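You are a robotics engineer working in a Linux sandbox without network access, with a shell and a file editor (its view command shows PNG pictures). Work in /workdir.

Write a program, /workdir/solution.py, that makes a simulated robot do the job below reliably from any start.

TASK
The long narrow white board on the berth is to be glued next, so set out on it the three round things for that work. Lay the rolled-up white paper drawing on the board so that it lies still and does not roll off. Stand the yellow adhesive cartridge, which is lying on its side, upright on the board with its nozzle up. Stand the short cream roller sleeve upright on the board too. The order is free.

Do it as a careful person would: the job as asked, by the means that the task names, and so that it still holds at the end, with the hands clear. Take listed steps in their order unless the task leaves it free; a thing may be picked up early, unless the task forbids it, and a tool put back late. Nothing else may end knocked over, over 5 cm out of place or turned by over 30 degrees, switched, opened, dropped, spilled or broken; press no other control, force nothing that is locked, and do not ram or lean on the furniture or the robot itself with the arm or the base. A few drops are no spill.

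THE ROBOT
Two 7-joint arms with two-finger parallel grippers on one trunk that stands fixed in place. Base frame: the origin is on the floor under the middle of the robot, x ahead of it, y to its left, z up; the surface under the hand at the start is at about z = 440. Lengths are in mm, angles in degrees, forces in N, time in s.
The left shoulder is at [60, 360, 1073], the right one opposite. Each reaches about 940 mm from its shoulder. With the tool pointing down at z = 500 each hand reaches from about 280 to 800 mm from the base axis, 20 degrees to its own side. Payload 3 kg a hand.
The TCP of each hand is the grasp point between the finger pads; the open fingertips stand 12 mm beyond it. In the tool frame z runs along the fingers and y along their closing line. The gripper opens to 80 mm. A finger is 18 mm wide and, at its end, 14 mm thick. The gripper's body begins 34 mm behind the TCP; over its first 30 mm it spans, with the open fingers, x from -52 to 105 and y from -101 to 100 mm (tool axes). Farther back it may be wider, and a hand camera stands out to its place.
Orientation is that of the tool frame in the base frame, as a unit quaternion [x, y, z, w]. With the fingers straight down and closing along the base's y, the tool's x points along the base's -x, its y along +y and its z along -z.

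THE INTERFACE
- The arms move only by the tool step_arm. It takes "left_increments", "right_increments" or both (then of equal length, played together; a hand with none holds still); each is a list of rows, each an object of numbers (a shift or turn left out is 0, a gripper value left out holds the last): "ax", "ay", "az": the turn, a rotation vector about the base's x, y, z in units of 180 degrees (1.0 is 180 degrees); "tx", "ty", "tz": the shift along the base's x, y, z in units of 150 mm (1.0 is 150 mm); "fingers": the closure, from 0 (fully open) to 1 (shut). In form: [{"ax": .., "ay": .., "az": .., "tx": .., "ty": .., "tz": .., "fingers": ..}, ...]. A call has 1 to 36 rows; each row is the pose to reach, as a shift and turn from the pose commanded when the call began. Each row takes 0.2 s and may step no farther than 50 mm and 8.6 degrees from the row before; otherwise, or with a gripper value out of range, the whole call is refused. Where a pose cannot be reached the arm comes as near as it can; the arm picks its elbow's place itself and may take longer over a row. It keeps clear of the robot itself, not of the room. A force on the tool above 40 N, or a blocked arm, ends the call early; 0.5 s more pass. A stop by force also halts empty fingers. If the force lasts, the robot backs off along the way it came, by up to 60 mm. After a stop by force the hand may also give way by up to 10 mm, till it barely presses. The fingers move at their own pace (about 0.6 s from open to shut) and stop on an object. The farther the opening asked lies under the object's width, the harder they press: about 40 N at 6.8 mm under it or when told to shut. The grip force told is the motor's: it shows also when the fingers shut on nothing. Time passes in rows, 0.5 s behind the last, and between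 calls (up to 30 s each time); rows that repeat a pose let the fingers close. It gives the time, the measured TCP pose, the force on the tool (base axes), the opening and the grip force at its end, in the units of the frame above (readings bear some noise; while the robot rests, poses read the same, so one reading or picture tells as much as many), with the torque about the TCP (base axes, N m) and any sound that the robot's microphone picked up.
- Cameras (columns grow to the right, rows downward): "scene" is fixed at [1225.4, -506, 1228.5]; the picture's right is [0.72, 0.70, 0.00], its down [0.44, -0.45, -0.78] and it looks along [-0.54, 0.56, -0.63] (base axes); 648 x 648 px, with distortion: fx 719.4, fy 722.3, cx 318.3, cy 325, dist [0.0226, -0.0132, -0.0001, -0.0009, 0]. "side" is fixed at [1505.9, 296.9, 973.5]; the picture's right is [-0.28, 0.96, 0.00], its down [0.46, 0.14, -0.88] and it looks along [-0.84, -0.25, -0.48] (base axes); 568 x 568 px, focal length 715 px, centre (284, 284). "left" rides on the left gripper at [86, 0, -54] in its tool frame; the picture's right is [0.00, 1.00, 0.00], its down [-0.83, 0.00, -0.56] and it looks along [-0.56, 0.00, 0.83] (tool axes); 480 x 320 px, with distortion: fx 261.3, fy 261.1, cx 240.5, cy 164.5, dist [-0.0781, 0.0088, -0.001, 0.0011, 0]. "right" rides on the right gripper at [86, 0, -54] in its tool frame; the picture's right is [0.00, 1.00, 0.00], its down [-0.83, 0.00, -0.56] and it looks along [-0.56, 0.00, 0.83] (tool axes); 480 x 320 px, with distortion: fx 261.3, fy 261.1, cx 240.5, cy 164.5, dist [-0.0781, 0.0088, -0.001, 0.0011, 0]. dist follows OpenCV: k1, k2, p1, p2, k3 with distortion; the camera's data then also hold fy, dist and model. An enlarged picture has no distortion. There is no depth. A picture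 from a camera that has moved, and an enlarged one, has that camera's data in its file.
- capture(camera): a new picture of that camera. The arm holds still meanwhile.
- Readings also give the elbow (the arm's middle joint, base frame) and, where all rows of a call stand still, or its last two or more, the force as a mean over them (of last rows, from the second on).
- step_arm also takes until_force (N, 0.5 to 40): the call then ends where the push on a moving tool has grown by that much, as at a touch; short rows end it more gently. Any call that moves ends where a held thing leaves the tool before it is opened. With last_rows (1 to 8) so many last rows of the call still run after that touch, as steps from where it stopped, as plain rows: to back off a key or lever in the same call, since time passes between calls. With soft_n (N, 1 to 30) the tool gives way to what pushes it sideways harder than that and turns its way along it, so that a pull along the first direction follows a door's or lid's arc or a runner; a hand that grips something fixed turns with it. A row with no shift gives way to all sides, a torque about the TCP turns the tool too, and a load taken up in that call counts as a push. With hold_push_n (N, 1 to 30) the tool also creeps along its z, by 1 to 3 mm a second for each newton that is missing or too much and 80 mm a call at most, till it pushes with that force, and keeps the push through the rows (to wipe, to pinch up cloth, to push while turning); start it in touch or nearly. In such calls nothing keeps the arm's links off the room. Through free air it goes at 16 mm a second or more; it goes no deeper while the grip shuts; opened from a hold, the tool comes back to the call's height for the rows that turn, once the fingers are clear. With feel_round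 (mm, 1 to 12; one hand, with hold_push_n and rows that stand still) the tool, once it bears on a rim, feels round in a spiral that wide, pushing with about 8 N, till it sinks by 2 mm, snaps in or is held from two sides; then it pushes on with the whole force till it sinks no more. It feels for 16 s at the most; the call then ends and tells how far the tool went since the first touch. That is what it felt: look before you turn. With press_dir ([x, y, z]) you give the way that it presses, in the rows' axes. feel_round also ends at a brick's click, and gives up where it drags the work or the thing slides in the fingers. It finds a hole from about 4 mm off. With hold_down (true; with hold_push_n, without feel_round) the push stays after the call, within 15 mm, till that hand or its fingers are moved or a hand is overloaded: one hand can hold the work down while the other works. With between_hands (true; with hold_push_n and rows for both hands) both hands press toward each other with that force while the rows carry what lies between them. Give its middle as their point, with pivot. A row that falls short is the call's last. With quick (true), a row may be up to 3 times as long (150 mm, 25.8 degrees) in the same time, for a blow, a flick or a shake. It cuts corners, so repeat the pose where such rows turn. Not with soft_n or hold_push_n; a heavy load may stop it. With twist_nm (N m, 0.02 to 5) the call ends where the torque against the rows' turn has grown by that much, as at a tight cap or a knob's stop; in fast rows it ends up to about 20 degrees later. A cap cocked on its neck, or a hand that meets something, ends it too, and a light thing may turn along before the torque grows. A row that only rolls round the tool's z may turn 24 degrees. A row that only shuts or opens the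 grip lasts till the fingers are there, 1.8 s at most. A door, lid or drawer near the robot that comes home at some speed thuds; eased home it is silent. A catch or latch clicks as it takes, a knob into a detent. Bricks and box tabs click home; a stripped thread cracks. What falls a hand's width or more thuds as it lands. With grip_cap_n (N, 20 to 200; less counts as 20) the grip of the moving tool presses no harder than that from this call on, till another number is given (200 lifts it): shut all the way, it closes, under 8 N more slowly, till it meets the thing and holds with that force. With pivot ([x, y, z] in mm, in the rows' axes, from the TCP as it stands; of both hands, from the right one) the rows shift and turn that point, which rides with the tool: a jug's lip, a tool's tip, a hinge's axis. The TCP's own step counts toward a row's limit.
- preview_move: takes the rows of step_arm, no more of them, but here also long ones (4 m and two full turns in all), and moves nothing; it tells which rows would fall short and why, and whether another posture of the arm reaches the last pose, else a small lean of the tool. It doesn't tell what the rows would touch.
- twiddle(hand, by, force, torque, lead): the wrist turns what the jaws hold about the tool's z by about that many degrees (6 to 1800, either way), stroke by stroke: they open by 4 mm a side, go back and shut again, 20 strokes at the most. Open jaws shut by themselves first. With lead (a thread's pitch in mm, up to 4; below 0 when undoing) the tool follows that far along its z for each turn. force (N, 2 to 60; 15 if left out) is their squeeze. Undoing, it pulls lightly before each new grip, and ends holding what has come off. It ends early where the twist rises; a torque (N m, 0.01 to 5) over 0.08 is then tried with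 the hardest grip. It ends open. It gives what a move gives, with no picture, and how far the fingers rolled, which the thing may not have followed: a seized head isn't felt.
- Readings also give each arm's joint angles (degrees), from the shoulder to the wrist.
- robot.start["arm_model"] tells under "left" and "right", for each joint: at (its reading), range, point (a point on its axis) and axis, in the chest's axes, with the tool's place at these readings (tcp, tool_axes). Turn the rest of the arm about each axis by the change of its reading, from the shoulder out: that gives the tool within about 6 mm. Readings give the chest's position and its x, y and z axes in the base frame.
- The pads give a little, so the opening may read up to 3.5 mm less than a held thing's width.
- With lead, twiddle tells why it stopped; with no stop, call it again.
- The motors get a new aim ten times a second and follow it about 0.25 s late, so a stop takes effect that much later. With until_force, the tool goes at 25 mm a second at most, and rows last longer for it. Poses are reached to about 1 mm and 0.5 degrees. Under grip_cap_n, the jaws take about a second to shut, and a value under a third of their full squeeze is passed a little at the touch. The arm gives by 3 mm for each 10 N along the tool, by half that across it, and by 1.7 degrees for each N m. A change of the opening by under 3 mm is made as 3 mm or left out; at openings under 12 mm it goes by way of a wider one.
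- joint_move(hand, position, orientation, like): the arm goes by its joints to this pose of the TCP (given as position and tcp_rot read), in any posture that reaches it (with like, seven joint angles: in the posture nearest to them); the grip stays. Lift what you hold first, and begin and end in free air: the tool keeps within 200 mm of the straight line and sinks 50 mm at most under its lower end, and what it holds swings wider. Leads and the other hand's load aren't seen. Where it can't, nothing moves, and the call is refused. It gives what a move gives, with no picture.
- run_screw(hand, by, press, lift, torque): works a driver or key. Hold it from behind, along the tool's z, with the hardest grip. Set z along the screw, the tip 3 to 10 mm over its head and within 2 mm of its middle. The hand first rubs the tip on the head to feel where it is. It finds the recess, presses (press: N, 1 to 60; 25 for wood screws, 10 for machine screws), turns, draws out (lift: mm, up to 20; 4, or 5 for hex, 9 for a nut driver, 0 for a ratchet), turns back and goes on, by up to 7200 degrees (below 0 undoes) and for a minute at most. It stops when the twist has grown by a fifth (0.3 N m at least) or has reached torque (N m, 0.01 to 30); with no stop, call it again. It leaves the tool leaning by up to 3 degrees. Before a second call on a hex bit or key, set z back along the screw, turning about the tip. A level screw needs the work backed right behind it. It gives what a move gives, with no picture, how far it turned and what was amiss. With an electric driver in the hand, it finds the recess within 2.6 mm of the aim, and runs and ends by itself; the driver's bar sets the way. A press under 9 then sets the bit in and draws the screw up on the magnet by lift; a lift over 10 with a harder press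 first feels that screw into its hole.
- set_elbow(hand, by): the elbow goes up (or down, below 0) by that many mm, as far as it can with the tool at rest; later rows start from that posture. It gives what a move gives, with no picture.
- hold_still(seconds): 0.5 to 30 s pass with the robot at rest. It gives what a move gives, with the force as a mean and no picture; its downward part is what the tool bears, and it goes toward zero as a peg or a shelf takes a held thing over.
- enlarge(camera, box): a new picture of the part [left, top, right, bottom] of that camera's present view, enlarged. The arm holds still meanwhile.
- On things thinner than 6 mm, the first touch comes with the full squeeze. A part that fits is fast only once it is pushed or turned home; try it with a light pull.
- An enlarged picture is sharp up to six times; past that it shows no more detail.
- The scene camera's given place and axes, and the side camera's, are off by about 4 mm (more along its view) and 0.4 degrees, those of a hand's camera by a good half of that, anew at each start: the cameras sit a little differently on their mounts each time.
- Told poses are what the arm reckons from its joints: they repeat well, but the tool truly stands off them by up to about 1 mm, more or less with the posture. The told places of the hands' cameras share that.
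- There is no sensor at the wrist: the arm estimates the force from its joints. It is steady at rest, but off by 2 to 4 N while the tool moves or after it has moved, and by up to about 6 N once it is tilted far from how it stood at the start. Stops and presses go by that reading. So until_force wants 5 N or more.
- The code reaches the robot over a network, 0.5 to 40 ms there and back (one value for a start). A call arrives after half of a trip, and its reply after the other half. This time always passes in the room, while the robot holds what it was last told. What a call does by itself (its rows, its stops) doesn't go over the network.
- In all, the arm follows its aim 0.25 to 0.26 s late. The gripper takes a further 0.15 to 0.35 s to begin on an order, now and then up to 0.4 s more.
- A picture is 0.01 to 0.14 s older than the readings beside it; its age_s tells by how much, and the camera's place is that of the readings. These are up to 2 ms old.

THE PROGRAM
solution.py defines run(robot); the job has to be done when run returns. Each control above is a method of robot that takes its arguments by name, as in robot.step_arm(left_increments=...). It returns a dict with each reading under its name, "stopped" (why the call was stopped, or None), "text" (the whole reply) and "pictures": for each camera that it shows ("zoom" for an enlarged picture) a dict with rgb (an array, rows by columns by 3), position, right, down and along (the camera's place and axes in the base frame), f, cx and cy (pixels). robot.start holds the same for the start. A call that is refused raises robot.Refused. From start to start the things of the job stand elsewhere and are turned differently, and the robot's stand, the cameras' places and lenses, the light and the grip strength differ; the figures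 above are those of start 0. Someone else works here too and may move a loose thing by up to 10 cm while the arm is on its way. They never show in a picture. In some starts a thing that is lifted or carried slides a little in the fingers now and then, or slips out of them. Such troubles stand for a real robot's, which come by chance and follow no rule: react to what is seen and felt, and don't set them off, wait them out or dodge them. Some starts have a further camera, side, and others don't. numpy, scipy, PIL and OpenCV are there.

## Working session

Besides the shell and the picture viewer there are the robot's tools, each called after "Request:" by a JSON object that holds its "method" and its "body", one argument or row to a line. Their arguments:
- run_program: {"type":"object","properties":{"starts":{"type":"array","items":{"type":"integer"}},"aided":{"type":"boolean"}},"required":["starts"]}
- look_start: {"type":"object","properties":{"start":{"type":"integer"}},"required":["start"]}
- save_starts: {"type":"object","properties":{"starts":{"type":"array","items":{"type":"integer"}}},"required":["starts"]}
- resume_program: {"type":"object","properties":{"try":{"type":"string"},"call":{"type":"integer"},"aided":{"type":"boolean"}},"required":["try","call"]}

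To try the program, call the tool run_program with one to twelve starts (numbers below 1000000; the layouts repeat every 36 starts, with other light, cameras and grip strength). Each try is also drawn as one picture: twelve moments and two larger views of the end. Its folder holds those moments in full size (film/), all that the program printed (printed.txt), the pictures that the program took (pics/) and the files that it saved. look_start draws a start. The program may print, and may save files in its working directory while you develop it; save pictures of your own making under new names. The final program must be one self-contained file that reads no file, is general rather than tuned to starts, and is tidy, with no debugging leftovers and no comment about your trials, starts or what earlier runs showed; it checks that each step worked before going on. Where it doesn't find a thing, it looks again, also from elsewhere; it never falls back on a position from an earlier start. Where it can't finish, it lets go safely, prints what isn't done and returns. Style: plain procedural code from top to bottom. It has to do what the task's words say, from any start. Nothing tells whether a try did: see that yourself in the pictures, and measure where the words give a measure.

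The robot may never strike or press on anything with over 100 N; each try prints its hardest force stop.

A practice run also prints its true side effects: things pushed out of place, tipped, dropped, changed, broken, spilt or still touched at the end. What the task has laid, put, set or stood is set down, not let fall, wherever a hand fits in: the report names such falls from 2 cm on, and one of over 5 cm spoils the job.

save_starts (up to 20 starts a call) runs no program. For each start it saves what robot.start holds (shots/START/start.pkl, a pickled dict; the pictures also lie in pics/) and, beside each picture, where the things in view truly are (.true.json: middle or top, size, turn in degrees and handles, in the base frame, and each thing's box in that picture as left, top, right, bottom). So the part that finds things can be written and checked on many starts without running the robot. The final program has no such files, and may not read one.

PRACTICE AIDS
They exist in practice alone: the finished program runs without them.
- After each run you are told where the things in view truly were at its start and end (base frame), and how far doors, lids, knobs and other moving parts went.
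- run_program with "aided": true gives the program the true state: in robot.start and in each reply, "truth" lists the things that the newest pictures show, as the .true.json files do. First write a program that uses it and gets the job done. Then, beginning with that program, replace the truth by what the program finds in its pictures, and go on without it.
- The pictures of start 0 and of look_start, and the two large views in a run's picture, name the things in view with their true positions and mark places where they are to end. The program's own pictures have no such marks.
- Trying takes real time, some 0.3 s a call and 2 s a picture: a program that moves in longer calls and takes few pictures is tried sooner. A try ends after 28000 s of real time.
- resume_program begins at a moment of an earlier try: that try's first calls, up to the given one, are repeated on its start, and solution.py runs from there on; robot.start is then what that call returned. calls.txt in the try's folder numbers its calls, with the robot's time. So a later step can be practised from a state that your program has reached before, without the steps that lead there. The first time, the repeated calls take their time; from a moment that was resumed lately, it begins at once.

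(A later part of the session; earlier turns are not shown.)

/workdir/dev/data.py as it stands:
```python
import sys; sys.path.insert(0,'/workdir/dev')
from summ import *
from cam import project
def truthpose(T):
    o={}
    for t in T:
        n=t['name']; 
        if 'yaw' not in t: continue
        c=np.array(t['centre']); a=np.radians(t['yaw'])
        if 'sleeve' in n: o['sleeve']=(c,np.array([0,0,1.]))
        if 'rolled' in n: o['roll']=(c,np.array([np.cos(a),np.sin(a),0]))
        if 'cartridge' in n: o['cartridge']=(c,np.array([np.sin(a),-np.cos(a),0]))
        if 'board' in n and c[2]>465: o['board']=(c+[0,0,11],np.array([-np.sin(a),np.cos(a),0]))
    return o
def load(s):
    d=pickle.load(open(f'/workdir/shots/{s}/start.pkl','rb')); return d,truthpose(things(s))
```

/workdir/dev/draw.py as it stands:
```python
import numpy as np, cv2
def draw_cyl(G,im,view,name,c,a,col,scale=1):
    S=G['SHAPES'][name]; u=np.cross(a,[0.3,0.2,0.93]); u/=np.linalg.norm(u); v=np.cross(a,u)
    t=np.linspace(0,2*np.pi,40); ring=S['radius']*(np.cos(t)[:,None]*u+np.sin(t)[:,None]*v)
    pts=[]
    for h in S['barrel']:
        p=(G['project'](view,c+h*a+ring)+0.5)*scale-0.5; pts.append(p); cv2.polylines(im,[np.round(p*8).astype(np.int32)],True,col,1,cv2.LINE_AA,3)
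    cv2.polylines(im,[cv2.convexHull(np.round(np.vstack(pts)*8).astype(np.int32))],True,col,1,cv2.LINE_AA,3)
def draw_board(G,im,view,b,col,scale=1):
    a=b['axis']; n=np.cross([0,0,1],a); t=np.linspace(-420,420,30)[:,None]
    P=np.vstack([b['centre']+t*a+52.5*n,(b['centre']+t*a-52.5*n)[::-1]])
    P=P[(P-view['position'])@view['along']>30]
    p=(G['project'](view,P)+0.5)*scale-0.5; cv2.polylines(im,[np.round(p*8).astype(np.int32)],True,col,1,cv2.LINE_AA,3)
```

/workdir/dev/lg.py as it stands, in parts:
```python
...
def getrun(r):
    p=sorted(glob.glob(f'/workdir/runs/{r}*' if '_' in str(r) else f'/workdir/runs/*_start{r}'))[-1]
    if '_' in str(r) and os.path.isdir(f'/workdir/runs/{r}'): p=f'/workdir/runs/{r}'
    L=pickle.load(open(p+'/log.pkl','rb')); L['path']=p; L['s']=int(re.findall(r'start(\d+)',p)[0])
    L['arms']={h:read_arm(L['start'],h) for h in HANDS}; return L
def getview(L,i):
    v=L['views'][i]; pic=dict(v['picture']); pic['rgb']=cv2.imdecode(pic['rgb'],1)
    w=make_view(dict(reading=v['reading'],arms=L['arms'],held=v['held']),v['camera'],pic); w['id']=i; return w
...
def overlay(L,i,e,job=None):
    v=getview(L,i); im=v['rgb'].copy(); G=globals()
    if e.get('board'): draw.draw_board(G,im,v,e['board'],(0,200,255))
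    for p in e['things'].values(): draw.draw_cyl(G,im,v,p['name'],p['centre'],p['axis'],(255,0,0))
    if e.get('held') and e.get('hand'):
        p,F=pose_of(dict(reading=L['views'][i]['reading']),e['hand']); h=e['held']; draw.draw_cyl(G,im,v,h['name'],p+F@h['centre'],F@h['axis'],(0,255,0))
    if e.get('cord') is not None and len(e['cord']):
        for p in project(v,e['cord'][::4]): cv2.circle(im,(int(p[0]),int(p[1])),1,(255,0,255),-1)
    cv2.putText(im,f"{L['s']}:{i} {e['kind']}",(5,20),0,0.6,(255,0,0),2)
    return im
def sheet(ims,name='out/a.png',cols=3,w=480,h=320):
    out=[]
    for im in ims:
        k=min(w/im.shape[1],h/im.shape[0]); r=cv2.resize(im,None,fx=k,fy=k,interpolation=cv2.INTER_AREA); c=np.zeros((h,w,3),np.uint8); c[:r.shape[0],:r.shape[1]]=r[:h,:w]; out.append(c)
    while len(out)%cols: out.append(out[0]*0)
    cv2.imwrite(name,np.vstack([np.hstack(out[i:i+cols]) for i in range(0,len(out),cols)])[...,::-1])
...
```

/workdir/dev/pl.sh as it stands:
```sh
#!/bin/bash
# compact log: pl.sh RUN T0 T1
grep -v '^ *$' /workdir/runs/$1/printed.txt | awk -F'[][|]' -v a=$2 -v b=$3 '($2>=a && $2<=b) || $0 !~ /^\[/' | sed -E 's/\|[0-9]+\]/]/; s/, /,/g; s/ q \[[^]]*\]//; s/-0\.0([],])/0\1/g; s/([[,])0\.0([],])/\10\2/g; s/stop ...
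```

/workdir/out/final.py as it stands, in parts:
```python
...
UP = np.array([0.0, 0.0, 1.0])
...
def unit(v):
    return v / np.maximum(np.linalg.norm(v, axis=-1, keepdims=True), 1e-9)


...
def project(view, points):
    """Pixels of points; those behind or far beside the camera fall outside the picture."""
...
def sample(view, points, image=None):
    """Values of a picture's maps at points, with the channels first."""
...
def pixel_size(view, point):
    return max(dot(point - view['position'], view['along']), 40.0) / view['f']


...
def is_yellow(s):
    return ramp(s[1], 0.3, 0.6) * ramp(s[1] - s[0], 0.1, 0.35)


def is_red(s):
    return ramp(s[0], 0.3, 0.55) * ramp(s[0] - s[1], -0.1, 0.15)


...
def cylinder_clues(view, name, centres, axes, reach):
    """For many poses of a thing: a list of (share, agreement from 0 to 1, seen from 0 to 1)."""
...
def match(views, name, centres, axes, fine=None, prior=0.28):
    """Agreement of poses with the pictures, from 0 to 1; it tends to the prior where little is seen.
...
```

```bash
cd /workdir && dev/pl.sh 011_start43 198 330 | grep -v 'loc roll'
```

```text
[199] send r 4 [318,104,576] z [-0.2,1.0,0.1] e1 w 20.8 F [2,-4,1] 
[200] send r 11 [320,103,572] z [-0.2,1.0,0.1] e22 w 20.8 F [2,-1,0] STOP4: force
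[201] send r 9 [320,104,572] z [-0.2,1.0,0.1] e22 w 20.8 F [3,-1,1] STOP2: force
[201] hold [35] m0.42 [-30.0,0,4.0] ang 85.8
[203] send r 3 [320,103,572] z [-0.2,1.0,0.1] e0 w 39.6 F [3,-1,0] 
[205] send r 3 [319,103,572] z [-0.2,1.0,0.1] e1 w 57.6 F [2,-4,0] 
[206] send r 6 [331,35,567] z [-0.2,1.0,0.1] e1 w 57.6 F [2,-2,2] 
[208] loc slee v36 None 
[208] loc cart v36 _ [534,-31,464] ax[-0.95,0.32,0] m0.60 
[208] loc slee v40 None 
[208] route r [420,-140,950] cost 0.32 top 950
[219] send r 18 [421,-140,950] z [-0.2,0,-1.0] e1 w 57.6 F [2,-2,2] 
[219] route l [331,147,760] cost 0.22 top 1000
[223] send l 10 [331,148,760] z [-0.3,0,-1.0] e1 w 80.0 F [-1,0,0] 
[223] loc slee v40 None 
[223] route l [370,330,1000] cost 0.21 top 1000
[228] send l 10 [370,330,1000] z [-0.2,0,-1.0] e1 w 80.0 F [2,0,-1] 
[228] route r [420,-120,760] cost 0.13 top 950
[231] send r 7 [420,-120,760] z [-0.5,0,-0.9] e0 w 57.6 F [2,-2,2] 
[231] loc slee v40 None 
[231] route r [420,-140,950] cost 0.13 top 950
[235] send r 6 [420,-140,950] z [-0.2,0,-1.0] e0 w 57.6 F [3,0,0] 
[235] route l [380,300,760] cost 0.16 top 1000
[238] send l 8 [380,300,760] z [-0.4,0.3,-0.9] e1 w 80.0 F [1,0,0] 
[238] loc slee v40 ^ [303,110,534] ax[0,0.0,1.0] m0.55 
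[238] grasps cartridge [('r',0.52,[-10,0,2],[0,0,-1.0],[-0.9,0.3,0]),('r',1.13,[10,0,2],[0,0,-1.0],[0.9,-0.3,0])]
[238] route l [370,330,1000] cost 0.16 top 1000
[245] send l 8 [371,330,1000] z [-0.2,0,-1.0] e1 w 80.0 F [0,0,-1] 
[245] route r [525,-28,596] cost 0.26 top 950
[250] send r 13 [525,-28,596] z [0,0,-1.0] e0 w 69.6 F [2,-2,2] 
[250] loc cart v47 _ [541,-32,464] ax[-0.95,0.31,0] m0.79 
[252] send r 7 [532,-29,521] z [0,0.0,-1.0] e0 w 69.6 F [0,-1,1] 
[252] loc cart v48 _ [542,-30,464] ax[-0.96,0.29,0] m0.72 
[256] send r 12 [533,-27,466] z [0,0.0,-1.0] e0 w 69.6 F [3,-2,0] 
[258] send r 3 [533,-27,466] z [0,0.0,-1.0] e0 w 46.4 F [3,-1,0] 
[259] send r 6 [533,-27,508] z [0,0.0,-1.0] e2 w 47.6 F [2,-1,0] 
[259] hold [49] m0.60 [-12.5,0,8.0] ang 56.8
[259] placings []
[259] hold [50] m0.61 [-12.7,0,7.8] ang 56.8
[259] placings []
[259] hold [51] m0.62 [-13.9,0,8.4] ang 52.9
[259] placings []
[259] hold [52] m0.61 [-17.0,0,16.2] ang 56.3
[259] placings []
[259] hold [53] m0.64 [-17.3,0,19.9] ang 60.3
[259] placings []
[259] hold [54] m0.65 [-13.4,0,19.4] ang 66.2
[259] placings []
[261] send r 17 [533,-27,505] z [0,0.0,-1.0] e81 w 0.0 F [1,-1,0] STOP1: the held thing left the tool; the commanded pose is now the
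[263] send r 3 [533,-27,505] z [0,0.0,-1.0] e0 w 69.6 F [1,-1,0] 
[265] send r 6 [532,-27,575] z [0,0.0,-1.0] e1 w 69.6 F [0,-2,1] 
[267] loc slee v55 ^ [167,320,490] ax[0,0.0,1.0] m0.66 
[267] loc cart v55 _ [544,-29,464] ax[-0.96,0.29,0] m0.64 
[267] grasps sleeve [('l',6.2,[-19,0,25],[-0.4,-0.5,-0.8],[-0.5,-0.6,0.6]),('l',6.69,[-19,0,25],[-0.6,0,-0.8],[-0.8,0,0.6])]
[267] route r [420,-140,950] cost 0.27 top 950
[278] send r 13 [420,-140,949] z [-0.2,0,-1.0] e1 w 69.6 F [1,-2,1] 
[278] route l [222,385,621] cost 2.87 top 1000
[278] route l [252,320,621] cost 0.38 top 1000
[286] send l 13 [251,320,621] z [-0.6,0,-0.8] e1 w 58.0 F [2,-2,-1] 
[286] loc slee v59 _ [310,72,502] ax[0.28,-0.96,0] m0.56 
[287] send l 1 [252,320,622] z [-0.6,0,-0.8] e0 w 58.0 F [2,-2,-1] 
[287] grasps sleeve [('r',1.66,[-23,0,21],[-0.2,0.6,-0.8],[0.2,-0.7,-0.6]),('r',1.66,[26,0,17],[-0.1,0.5,-0.9],[-0.2,0.8,0.5])]
[287] route l [370,330,1000] cost 0.40 top 1000
[300] send l 13 [370,330,1000] z [-0.2,0,-1.0] e1 w 58.0 F [0,1,-1] 
[300] route r [343,-38,603] cost 0.26 top 949
[308] send r 20 [343,-38,603] z [-0.2,0.6,-0.8] e1 w 57.6 F [-1,0,4] 
[308] loc slee v60 ^ [308,112,534] ax[0,0.0,1.0] m0.68 
[309] send r 1 [343,-38,604] z [-0.2,0.6,-0.8] e0 w 57.6 F [0,-1,4] 
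[309] grasps cartridge [('r',0.69,[-10,0,2],[0.1,0.2,-1.0],[-1.0,0.3,0]),('r',1.01,[10,0,2],[0.1,0.2,-1.0],[1.0,-0.3,0])]
[309] route r [528,-48,594] cost 0.14 top 608
[318] send r 19 [528,-48,594] z [0.1,0.2,-1.0] e1 w 69.6 F [0,-1,0] 
[318] loc cart v61 _ [544,-27,464] ax[-0.95,0.31,0] m0.74 
[320] send r 7 [531,-34,520] z [0.1,0.2,-1.0] e1 w 69.6 F [2,-1,-1] 
[320] loc cart v62 _ [544,-26,464] ax[-0.96,0.28,0] m0.68 
[323] send r 11 [535,-23,467] z [0.1,0.2,-1.0] e1 w 69.6 F [0,-2,0] 
[325] send r 3 [535,-23,467] z [0.1,0.2,-1.0] e0 w 47.2 F [1,-2,0] 
[326] send r 6 [535,-23,506] z [0.1,0.2,-1.0] e1 w 47.2 F [1,0,-4] 
[326] hold [63] m0.75 [-15.4,0,-0.1] ang 82.3
[326] placings [(0.36,-290,[-0.5,0.9,0.1],[0.1,-0.1,1.0]),(1.34,-290,[0,1.0,0.1],[0,-0.1,1.0])]
[326] route r [408,113,655] cost 0.34 top 655
Not done: cartridge not set out on the board.
```

```bash
cd /workdir && python3 dev/lg.py 011_start43:12,13,14,48,49,54,63 011_start0:12,13,32,51,52,54,55,56; python3 - <<'EOF'
import sys; sys.path.insert(0,'/workdir/dev')
from lg import *
for r,ids,h in (('011_start13',(40,41,42),'left'),('011_start0',(46,47,48),'left'),('011_start43',(48,49,62,63,64),'right')):
    L=getrun(r)
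    for i in ids:
        d=L['views'][i]['reading']; print(r,i,d[h+'_contact_force'],d[h+'_wrist_torque'],d[h+'_grip_force'],d[h+'_gripper_width'])
EOF
```

```text
011_start13 40 [0.0, -0.1, 1.4] [0.18, -0.17, 0.0] 0.1 70.1
011_start13 41 [-0.5, -0.5, -3.5] [0.34, -0.06, -0.02] 31.2 46.4
011_start13 42 [-1.7, 2.4, -1.5] [-0.02, -0.03, 0.2] 31.0 46.4
011_start0 46 [-4.1, -0.6, -0.2] [-0.15, -0.65, 0.06] 0.0 69.9
011_start0 47 [-2.0, 0.9, -7.2] [-0.18, -0.34, -0.08] 39.7 47.3
011_start0 48 [-2.3, -0.4, -5.1] [-0.14, -0.11, -0.19] 39.7 47.3
011_start43 48 [0.4, -1.3, 0.9] [0.16, 0.05, 0.09] 0.0 69.6
011_start43 49 [1.7, -0.6, -0.3] [0.05, 0.25, 0.04] 0.1 47.6
011_start43 62 [1.7, -1.2, -1.0] [0.15, 0.24, 0.12] 0.1 69.6
011_start43 63 [0.7, 0.1, -4.0] [0.03, 0.25, 0.0] 44.0 47.2
011_start43 64 [0.9, -3.6, -2.7] [-0.06, 0.09, -0.11] 43.9 47.2
```

View /workdir/out/a.png

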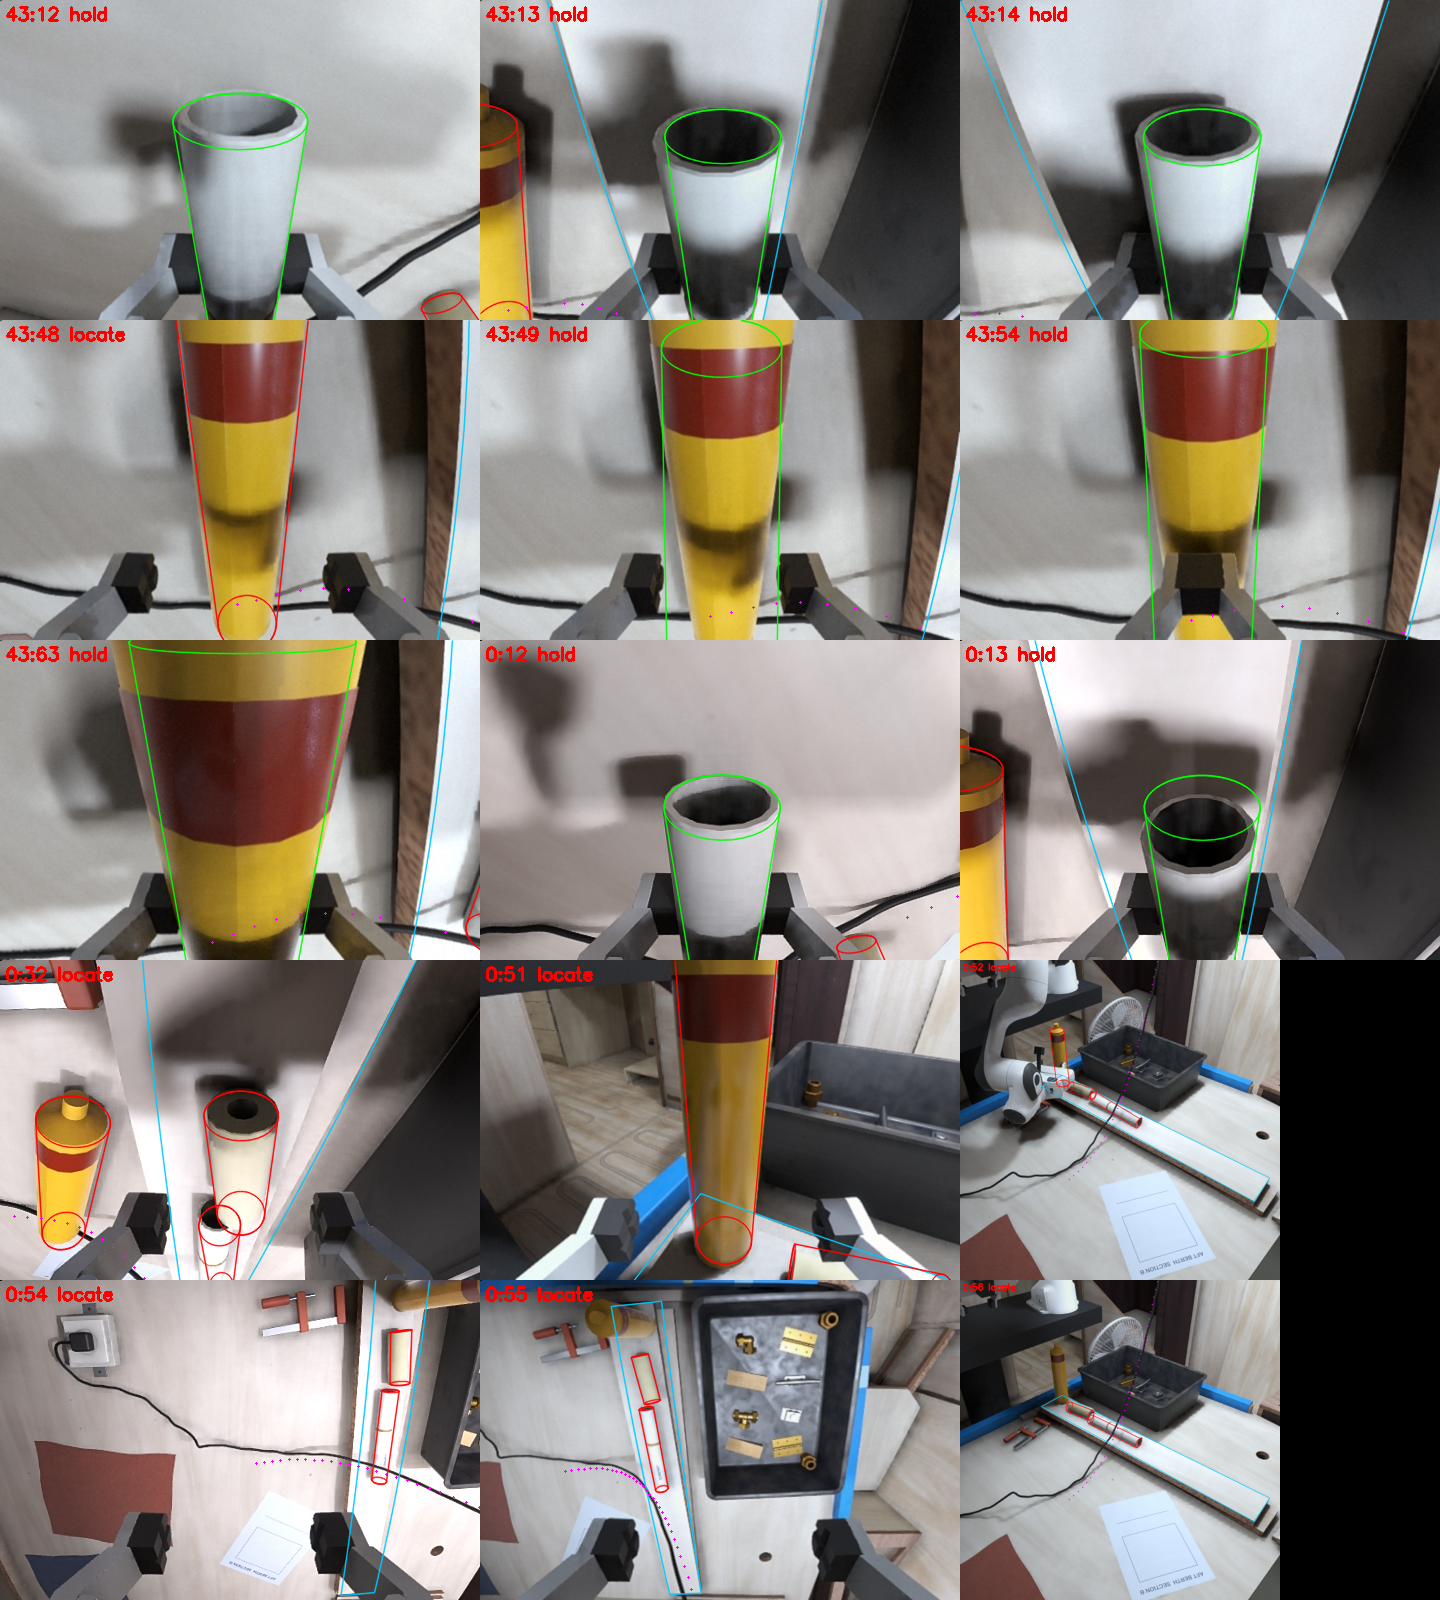

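```bash
cd /workdir && ls runs/011_start0 runs/011_start0/film | head -40; ls runs/011_start0/pics | tail -5; cat > dev/t_clue.py <<'EOF'
import sys; sys.path.insert(0,'/workdir/dev')
from lg import *
np.set_printoptions(precision=2,suppress=True,linewidth=200)
def clues(L,ids,name,c,a):
    c=np.array(c,float); a=unit(np.array(a,float)); vs=[getview(L,i) for i in ids]
    for v in vs:
        cl=cylinder_clues(v,name,c[None],a[None],v['slack'])
        px=project(v,c+a*np.array([[-30.],[0],[30]])); m=sample(v,c+a*np.array([[-30.],[0],[30]]))
        print(L['s'],v['id'],v['camera'][:5].ljust(5),name[:4],*['%.2f/%.1f'%((g*s).sum()/max(s.sum(),1e-6),s.mean()) for _,g,s in cl],'|',m[:3].T.ravel())
    print('   total %.2f'%match(vs,name,c[None],a[None])[0])
if __name__=='__main__':
    L=getrun('011_start0'); clues(L,[54,55,56,57],'cartridge',[271,171,600],UP); clues(L,[54,55,56,57,31,32],'sleeve',[381,171,502],[.98,.19,0])
    L=getrun('011_start13'); clues(L,[48,49,50,51],'cartridge',[241,415,600],UP)
    L=getrun('011_start43'); n=len(L['views']); clues(L,[n-4,n-3,n-2,n-1],'cartridge',[399,125,600],UP); clues(L,range(36,47),'sleeve',[306,111,534],UP)
EOF
python3 dev/t_clue.py
```

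```text
runs/011_start0:
calls.txt
film
film.png
log.pkl
pics
printed.txt
solution.py

runs/011_start0/film:
00_0s.png
01_24s.png
02_71s.png
03_93s.png
04_116s.png
05_146s.png
06_172s.png
07_214s.png
08_255s.png
09_302s.png
10_344s.png
11_410s.png
212_left.png
213_scene.json
213_scene.png
214_side.json
214_side.png
0 54 right cart 0.01/0.5 0.42/0.5 0.31/0.7 0.00/0.6 0.00/0.0 | [ 0.28  0.63 -0.79  0.29  0.7  -0.73  0.55  0.09 -1.25]
0 55 left  cart 0.21/1.0 0.34/1.0 0.15/1.0 0.00/1.0 0.00/1.0 | [ 0.23  0.49 -0.52  0.33  0.18 -0.84  0.28  0.82 -0.65]
0 56 scene cart 0.90/1.0 0.48/1.0 0.68/1.0 0.50/1.0 0.50/1.0 | [ 0.27  0.63 -0.84  0.27  0.62 -0.85  0.27  0.62 -0.86]
0 57 side  cart 0.80/1.0 0.49/1.0 0.85/1.0 0.50/1.0 0.25/1.0 | [ 0.26  0.75 -0.62  0.26  0.7  -0.66  0.27  0.78 -0.7 ]
   total 0.38
0 54 right slee 0.41/1.0 0.39/1.0 0.54/1.0 0.00/0.0 | [-0.    0.12  0.15 -0.01  0.11  0.18 -0.01  0.11  0.21]
0 55 left  slee 0.66/1.0 0.50/1.0 0.65/1.0 0.00/0.0 | [-0.    0.13  0.1  -0.    0.12  0.15 -0.01  0.11  0.18]
0 56 scene slee 0.71/1.0 0.40/1.0 0.66/1.0 0.22/1.0 | [ 0.04  0.18 -0.7   0.04  0.18 -0.58  0.04  0.18 -0.47]
0 57 side  slee 0.48/1.0 0.30/1.0 0.30/1.0 1.00/1.0 | [-0.    0.09 -0.01 -0.    0.08  0.05  0.05  0.17 -0.75]
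0 31 right slee 0.54/1.0 0.39/1.0 0.33/1.0 1.00/1.0 | [-0.05  0.1   0.15 -0.05  0.07  0.16 -0.04  0.05  0.17]
0 32 right slee 0.35/1.0 0.42/1.0 0.24/1.0 1.00/1.0 | [-0.    0.11  0.03 -0.01  0.08  0.25 -0.03  0.07  0.29]
   total 0.50
13 48 right cart 0.00/0.0 0.00/0.0 0.00/0.0 0.00/0.0 0.00/0.0 | [0. 0. 0. 0. 0. 0. 0. 0. 0.]
13 49 left  cart 0.21/1.0 0.32/0.8 0.07/1.0 0.00/1.0 0.00/1.0 | [ 0.22  0.4  -0.45  0.15  0.64 -0.02  0.17  0.71 -0.15]
13 50 scene cart 0.85/1.0 0.71/1.0 0.80/1.0 0.75/1.0 0.64/1.0 | [ 0.25  0.86 -0.38  0.24  0.83 -0.41  0.25  0.8  -0.41]
13 51 side  cart 0.92/1.0 0.42/1.0 0.83/1.0 0.87/1.0 0.43/1.0 | [ 0.25  1.17 -0.34  0.26  1.29 -0.36  0.26  1.33 -0.36]
   total 0.49
43 100 right cart 0.16/1.0 0.33/1.0 0.41/1.0 0.00/1.0 0.00/1.0 | [ 0.25  0.76 -0.49  0.23  0.78 -0.48  0.52  0.07 -0.95]
43 101 left  cart 0.13/1.0 0.20/1.0 0.18/1.0 0.07/1.0 0.00/1.0 | [ 0.37  0.48 -0.55  0.28  0.73 -0.33  0.61  0.7  -1.  ]
43 102 scene cart 0.06/1.0 0.41/1.0 0.55/1.0 0.27/1.0 0.38/1.0 | [ 0.24  0.83 -0.54  0.24  0.83 -0.58  0.26  0.85 -0.56]
43 103 side  cart 0.94/1.0 0.71/1.0 0.96/1.0 0.21/1.0 0.00/1.0 | [ 0.26  1.25 -0.53  0.28  1.37 -0.56  0.28  1.42 -0.56]
   total 0.28
43 36 right slee 0.63/1.0 0.42/1.0 0.71/1.0 1.00/0.8 | [ 0.02  0.16 -0.19  0.01  0.16 -0.13  0.02  0.17 -0.12]
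43 37 left  slee 0.19/1.0 0.34/1.0 0.14/1.0 1.00/1.0 | [-0.    0.08 -0.09  0.    0.09 -0.09 -0.    0.12  0.21]
43 38 scene slee 0.04/0.9 0.20/0.5 0.31/0.7 1.00/1.0 | [ 0.01  0.04 -0.41 -0.14 -0.1  -0.64 -0.24 -0.16 -0.44]
43 39 side  slee 0.00/0.0 0.00/0.3 0.00/0.1 0.00/0.0 | [ 0.01  0.01 -1.53  0.03  0.03 -1.47  0.01 -0.   -0.36]
43 40 right slee 0.65/1.0 0.41/1.0 0.70/1.0 1.00/0.8 | [ 0.02  0.17 -0.25  0.02  0.16 -0.19  0.02  0.18 -0.17]
43 41 left  slee 0.19/1.0 0.35/1.0 0.13/1.0 1.00/1.0 | [ 0.01  0.07 -0.09  0.    0.09 -0.09 -0.    0.12  0.2 ]
43 42 scene slee 0.04/0.9 0.25/0.5 0.31/0.7 1.00/1.0 | [ 0.01  0.05 -0.43 -0.14 -0.11 -0.58 -0.23 -0.17 -0.42]
43 43 side  slee 0.00/0.0 0.00/0.3 0.00/0.1 0.00/0.0 | [ 0.03 -0.01 -1.55  0.04  0.02 -1.44  0.   -0.   -0.34]
43 44 left  slee 0.69/1.0 0.44/1.0 0.15/1.0 1.00/1.0 | [ 0.03  0.17 -0.25  0.03  0.16 -0.61  0.04  0.05 -1.35]
43 45 right slee 0.57/1.0 0.82/1.0 0.68/1.0 1.00/1.0 | [ 0.08  0.19 -0.55  0.08  0.16 -0.6  -0.01  0.11  0.15]
43 46 left  slee 0.55/1.0 0.72/1.0 0.60/1.0 1.00/1.0 | [ 0.06  0.16 -0.83  0.07  0.19 -0.57  0.12  0.24 -0.53]
   total 0.52
```

```bash
cd /workdir && cat > dev/t_crop.py <<'EOF'
import sys; sys.path.insert(0,'/workdir/dev')
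from lg import *
def crop(L,i,name,c,a,size=130,fn=None):
    v=getview(L,i); c=np.array(c,float); a=unit(np.array(a,float)); p=project(v,c[None])[0]; r=int(max(size/pixel_size(v,c),20))
    im=v['rgb'].copy(); im2=im.copy(); draw.draw_cyl(globals(),im2,v,name,c,a,(0,0,255)); im=cv2.addWeighted(im,.4,im2,.6,0)
    out=[im]
    if fn: out.append(np.repeat((255*fn(np.moveaxis(v['maps'],2,0))).astype(np.uint8)[...,None],3,2))
    out=[cv2.resize(cv2.getRectSubPix(o,(2*r,2*r),(float(p[0]),float(p[1]))),(250,250)) for o in out]
    cv2.putText(out[0],f"{L['s']}:{i}",(3,15),0,0.5,(255,0,0),1); return out
if __name__=='__main__':
    ims=[]; Y=lambda s:np.maximum(is_yellow(s),.5*is_red(s))
    L=getrun('011_start0'); ims+=crop(L,54,'cartridge',[271,171,600],UP,fn=Y)+crop(L,55,'cartridge',[271,171,600],UP,fn=Y)+crop(L,32,'sleeve',[381,171,502],[.98,.19,0],80,is_cream)
    L=getrun('011_start13'); ims+=crop(L,49,'cartridge',[241,415,600],UP,fn=Y)
    L=getrun('011_start43'); ims+=sum([crop(L,i,'cartridge',[399,125,600],UP,fn=Y) for i in (100,101,102)],[])+crop(L,37,'sleeve',[306,111,534],UP,80,is_cream)+crop(L,46,'sleeve',[306,111,534],UP,80,is_cream)
    sheet(ims,cols=6,w=250,h=250)
EOF
python3 dev/t_crop.py
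```

```text
(no output)
```

View /workdir/out/a.png

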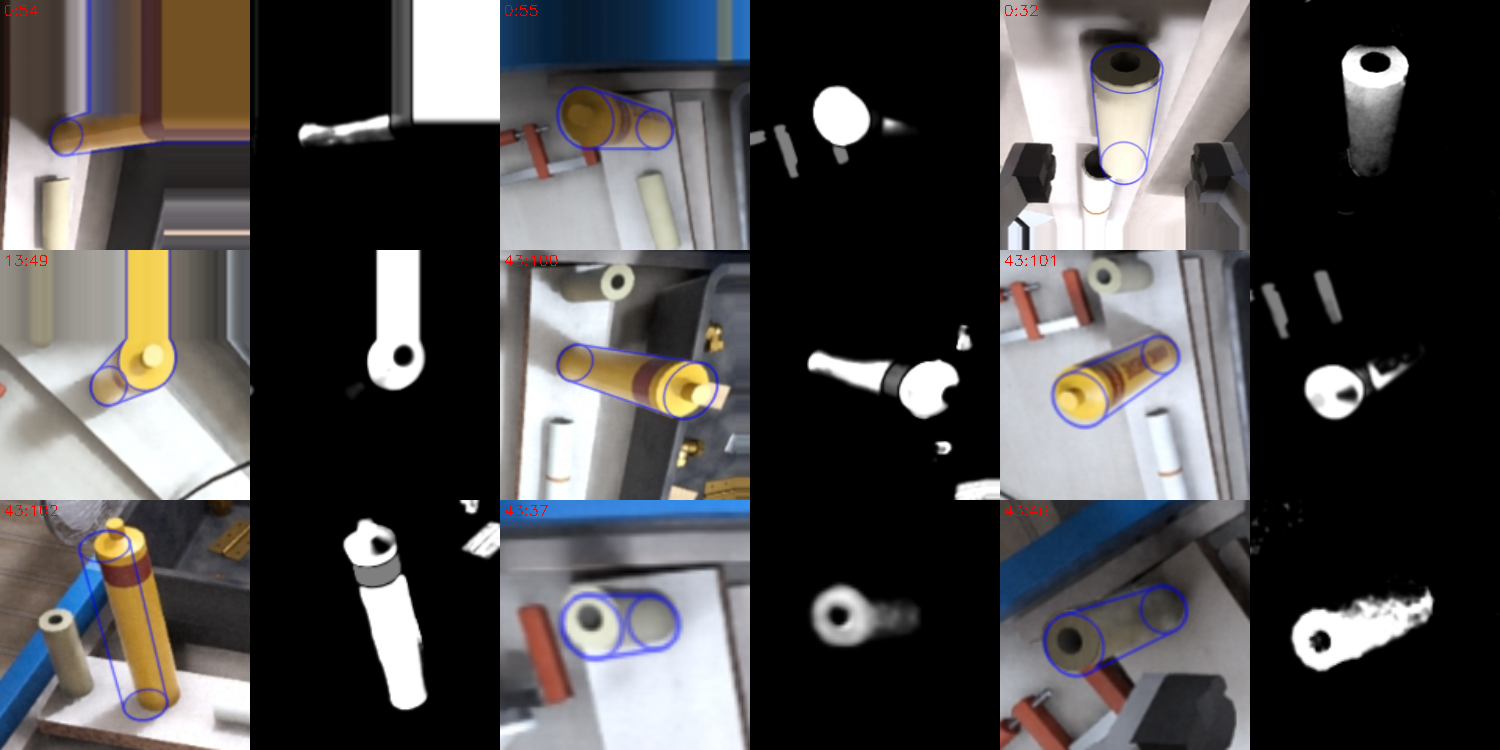

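```bash
cd /workdir && dev/pl.sh 011_start17 68 82 | cut -c1-130; echo ...; dev/pl.sh 011_start17 107 128 | cut -c1-130; echo ...; dev/pl.sh 011_start17 180 218 | cut -c1-130;  echo ...; dev/pl.sh 011_start17 240 290 | grep -v 'grasps sleeve'| cut -c1-130
```

```text
[68] send r 6 [477,-162,500] z [0,0.0,-1.0] e1 w 30.2 F [0,1,-2] 
[68] hold [12] m0.56 [-40.7,0,8.4] ang -90.4
[68] placings [(0.81,-120,[0,0,-1.0],[-1.0,-0.1,0]),(1.92,-290,[0,0.0,-1.0],[1.0,0.1,0])]
[68] route r [419,168,549] cost 0.54 top 557
[75] send r 17 [410,155,551] z [0,0.0,-1.0] e16 w 18.5 F [0,0,1] STOP17: the held thing left the tool; the commanded pose is now t
[76] send r 3 [410,155,551] z [0,0.0,-1.0] e0 w 53.5 F [0,0,0] 
[78] send r 6 [409,155,622] z [0,0.0,-1.0] e0 w 53.5 F [2,-1,-2] 
[80] loc roll v13 _ [441,150,500] ax[0.99,-0.12,0] m0.67 
[80] loc slee v13 ^ [697,55,490] ax[0,0.0,1.0] m0.73 
[80] loc cart v13 _ [491,11,465] ax[-0.91,0.42,-0.01] m0.51 
[80] grasps roll [('l',0.9,[-40,0,2],[0,0,-1.0],[-1.0,0.1,0]),('r',0.98,[-40,0,2],[0,0,-1.0],[-1.0,0.1,0])]
[80] route r [420,-140,950] cost 0.30 top 950
Not done: roll,sleeve,cartridge not set out on the board.
...
[107] send l 6 [405,155,543] z [0,0,-1.0] e1 w 30.2 F [-2,2,-2] 
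[107] hold [19] m0.57 [-36.0,0,4.7] ang -88.1
[107] placings [(0.75,-120,[0,0.0,-1.0],[-1.0,-0.1,0]),(1.94,-290,[0,0,-1.0],[1.0,0.1,0])]
[107] route l [423,169,543] cost 0.24 top 543
[110] send l 3 [423,168,544] z [0,0.0,-1.0] e0 w 30.2 F [-1,1,-1] 
[110] hold [20] m0.62 [-35.8,0,5.6] ang -87.1
[112] send l 10 [493,174,516] z [0,0,-1.0] e0 w 30.2 F [-2,0,-1] 
[114] send l 11 [493,173,507] z [0.1,0,-1.0] e17 w 30.2 F [-3,0,1] STOP6: force
[115] send l 7 [494,173,506] z [0.1,0,-1.0] e17 w 30.2 F [-2,0,1] STOP3: force
[115] hold [21] m0.59 [-35.9,0,5.4] ang -87.1
[121] send l 3 [493,174,505] z [0.1,0,-1.0] e2 w 36.2 F [-2,1,1] 
[123] send l 3 [493,174,505] z [0.1,0,-1.0] e0 w 54.2 F [-2,1,0] 
[124] send l 6 [490,174,575] z [0.1,0,-1.0] e0 w 54.2 F [-2,0,-1] 
[126] loc roll v22 _ [535,166,509] ax[0.98,-0.17,0.09] m0.65 
[126] loc slee v22 ^ [692,63,490] ax[0,0.0,1.0] m0.56 
[126] loc cart v22 _ [482,10,466] ax[-0.91,0.41,-0.02] m0.56 
[126] grasps sleeve [('l',0.48,[0,0,32],[0,0,-1.0],[-1.0,0,0.0]),('l',0.54,[0,0,32],[0,0,-1.0],[-0.9,0.5,0])]
[126] route l [692,63,652] cost 0.21 top 652
Not done: roll,sleeve,cartridge not set out on the board.
...
[180] send l 4 [368,165,605] z [-0.6,0.1,-0.8] e1 w 21.5 F [0,0,2] 
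[183] send l 11 [368,165,578] z [-0.6,0.1,-0.8] e1 w 21.5 F [0,1,2] 
[184] send l 7 [367,166,632] z [-0.6,0.1,-0.8] e1 w 21.5 F [0,1,0] 
[188] send l 17 [367,165,558] z [-0.6,0.1,-0.8] e9 w 21.5 F [0,2,1] STOP17: force
[190] send l 3 [368,165,558] z [-0.6,0.1,-0.8] e1 w 39.5 F [0,2,0] 
[191] send l 3 [368,165,558] z [-0.6,0.1,-0.8] e0 w 57.5 F [0,2,1] 
[193] send l 6 [411,157,613] z [-0.6,0.1,-0.8] e1 w 57.5 F [0,2,0] 
[195] loc roll v34 None 
[195] loc slee v34 None 
[195] loc cart v34 None 
[195] loc roll v38 _ [503,79,498] ax[0.94,-0.35,-0.02] m0.55 
[195] grasps roll [('l',0.9,[-40,0,2],[0,0,-1.0],[-0.9,0.3,0]),('r',0.96,[-40,0,2],[0,0,-1.0],[-0.9,0.3,0])]
[195] route l [468,92,631] cost 0.06 top 631
[206] send l 6 [468,92,631] z [0,0,-1.0] e1 w 53.5 F [-1,1,0] 
[206] loc roll v42 _ [529,60,460] ax[1.0,-0.03,0.04] m0.70 
[207] send l 1 [468,92,631] z [0,0,-1.0] e0 w 53.5 F [-1,0,0] 
[207] grasps roll [('l',0.92,[-40,0,2],[0,0.2,-1.0],[-1.0,0,0]),('r',0.99,[-40,0,2],[0,0.2,-1.0],[-1.0,0,0])]
[207] route l [483,39,589] cost 0.06 top 631
[214] send l 4 [483,39,588] z [0,0.2,-1.0] e0 w 53.5 F [-1,1,0] 
[214] loc roll v43 _ [530,81,465] ax[0.99,-0.1,0.09] m0.74 
[216] send l 7 [485,76,518] z [0.1,0.2,-1.0] e0 w 53.5 F [-1,-1,-1] 
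[216] loc roll v44 _ [550,70,473] ax[0.98,-0.07,0.16] m0.59 
[217] send l 4 [477,64,591] z [0.1,0.2,-1.0] e1 w 53.5 F [-2,0,-1] 
[217] grasps roll [('l',0.92,[-40,0,2],[0.2,0.2,-1.0],[-1.0,0.1,-0.2]),('r',0.98,[-40,0,2],[0.2,0.2,-1.0],[-1.0,0.1,-0.2])]
[217] route l [488,51,595] cost 0.04 top 595
Not done: roll,sleeve,cartridge not set out on the board.
...
[242] send l 2 [489,34,589] z [0.2,0.3,-0.9] e1 w 53.5 F [-1,0,-1] 
[242] loc roll v49 _ [532,83,466] ax[0.99,-0.11,0.09] m0.78 
[243] send l 1 [488,34,589] z [0.2,0.3,-0.9] e0 w 53.5 F [-1,0,-1] 
[243] grasps roll [('l',3.04,[20,0,2],[0.1,0.3,-0.9],[-1.0,0.1,-0.1]),('l',3.12,[-20,0,2],[0.1,0.3,-0.9],[1.0,-0.1,0.1])]
[243] route l [536,37,591] cost 0.07 top 591
[247] send l 2 [535,37,591] z [0.1,0.3,-0.9] e1 w 53.5 F [-1,1,-1] 
[247] loc roll v50 _ [516,80,470] ax[0.98,-0.13,0.13] m0.78 
[249] send l 6 [527,59,526] z [0.2,0.3,-0.9] e1 w 53.5 F [0,1,-1] 
[249] loc roll v51 _ [604,103,499] ax[0.11,0.99,0.04] m0.55 
[251] send l 4 [514,36,596] z [0.2,0.3,-0.9] e1 w 53.5 F [-2,1,1] 
[251] loc slee v52 _ [395,397,458] ax[-0.14,-0.99,0] m0.62 
[251] loc cart v56 None 
[251] route l [469,221,760] cost 0.20 top 760
[258] send l 8 [469,221,759] z [-0.3,0,-1.0] e1 w 53.5 F [1,0,-1] 
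[258] loc cart v56 None 
[258] route l [370,330,1000] cost 0.21 top 1000
[264] send l 9 [370,330,1000] z [-0.2,0,-1.0] e1 w 53.5 F [0,1,-2] 
[264] route r [493,-31,760] cost 0.15 top 950
[267] send r 8 [493,-31,759] z [-0.3,0,-1.0] e1 w 53.5 F [3,0,0] 
[267] loc cart v56 _ [484,11,464] ax[-0.91,0.41,0] m0.54 
[267] grasps cartridge [('l',0.67,[-10,0,2],[0,0,-1.0],[-0.9,0.4,0]),('r',0.74,[-10,0,2],[0,0,-1.0],[-0.9,0.4,0])]
[267] route r [420,-140,950] cost 0.16 top 950
[278] send r 8 [420,-140,951] z [-0.2,0,-1.0] e1 w 53.5 F [3,0,-2] 
[278] route l [475,15,596] cost 0.37 top 1000
[285] send l 17 [475,15,596] z [0,0,-1.0] e0 w 69.5 F [-1,1,0] 
[285] loc cart v62 _ [485,10,464] ax[-0.92,0.39,0] m0.81 
[288] send l 7 [476,14,521] z [0,0.0,-1.0] e0 w 69.5 F [-1,0,-2] 
[288] loc cart v63 _ [486,10,464] ax[-0.92,0.38,0] m0.78 
Not done: roll,sleeve,cartridge not set out on the board.
```

View /workdir/runs/011_start17/film.png

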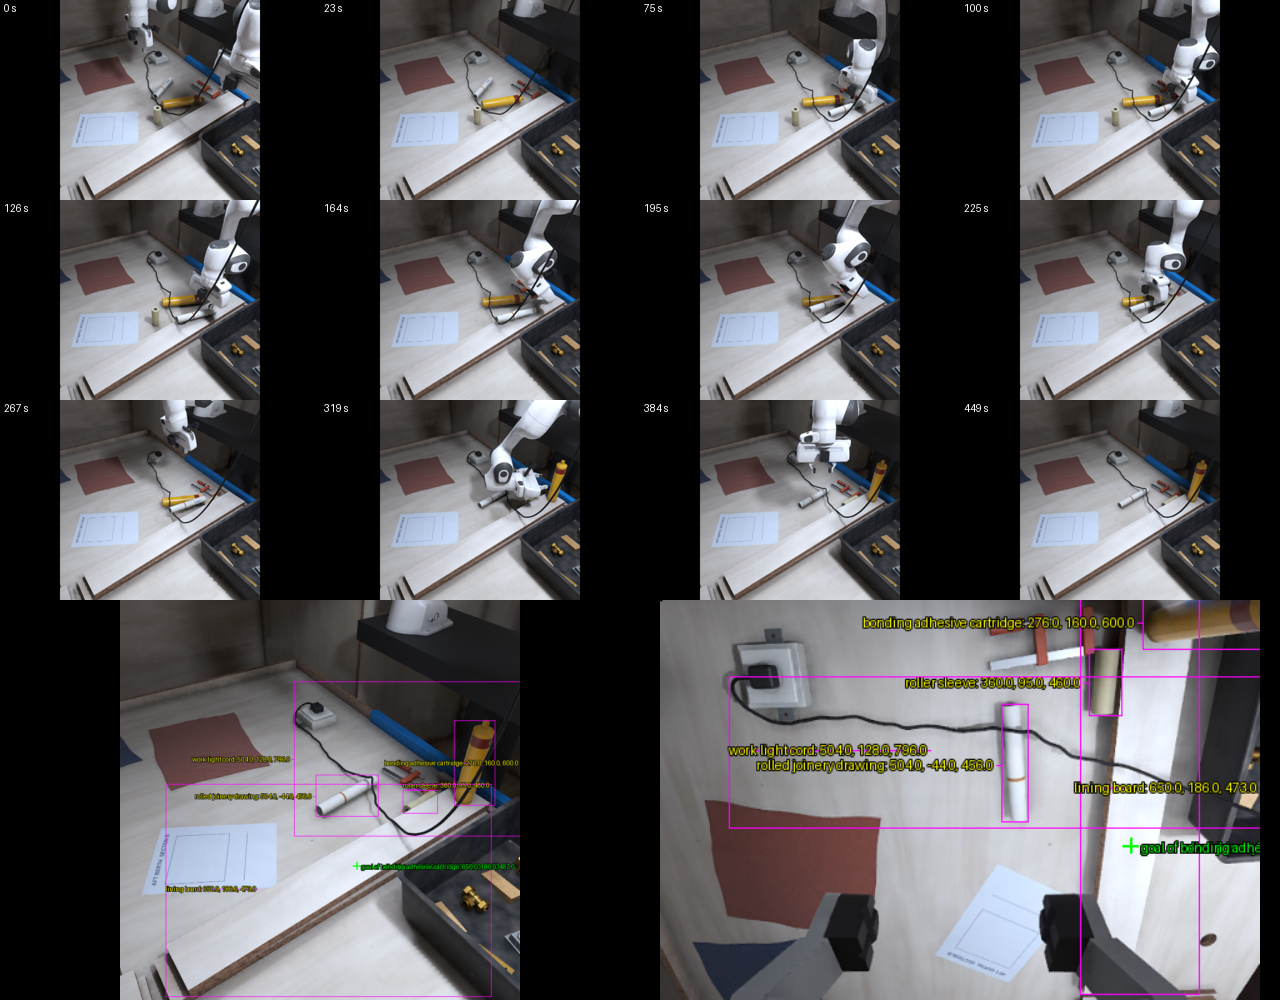

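```bash
cd /workdir && dev/pl.sh 011_start17 26 67 | cut -c1-130; python3 dev/lg.py 011_start17:7,10,11,12,14,15,20,25,26
```

```text
[26] send r 8 [511,1,760] z [0,0,-1.0] e1 w 80.0 F [1,1,1] 
[26] loc roll v2 _ [509,-141,467] ax[0.86,0.49,0.11] m0.73 
[26] loc slee v2 ^ [680,60,490] ax[0,0.0,1.0] m0.67 
[26] loc cart v2 _ [490,17,466] ax[-0.95,0.31,0.02] m0.71 
[26] stock True board_ [649,184,484] ax[1.0,0.07,0] m0.60
[26] cord [[602,-33,443],[585,193,618]]
[26] grasps roll [('r',1.06,[-40,0,2],[0.1,0.1,-1.0],[-0.9,-0.5,-0.1]),('l',1.37,[-40,0,2],[0.2,-0.1,-1.0],[-0.9,-0.5,-0.1])]
[26] route r [462,-168,594] cost 0.17 top 760
[58] send r 8 [463,-168,594] z [0.1,0.1,-1.0] e1 w 54.0 F [2,1,0] 
[58] loc roll v10 _ [515,-140,456] ax[0.86,0.52,0] m0.74 
[60] send r 7 [480,-162,513] z [0,0,-1.0] e1 w 54.0 F [0,0,0] 
[60] loc roll v11 _ [512,-143,460] ax[0.87,0.5,0.04] m0.72 
[64] send r 11 [477,-162,460] z [0,0.0,-1.0] e1 w 54.0 F [2,0,-2] 
[66] send r 3 [477,-163,461] z [0,0.0,-1.0] e1 w 30.2 F [2,2,-2] 
Not done: roll,sleeve,cartridge not set out on the board.
```

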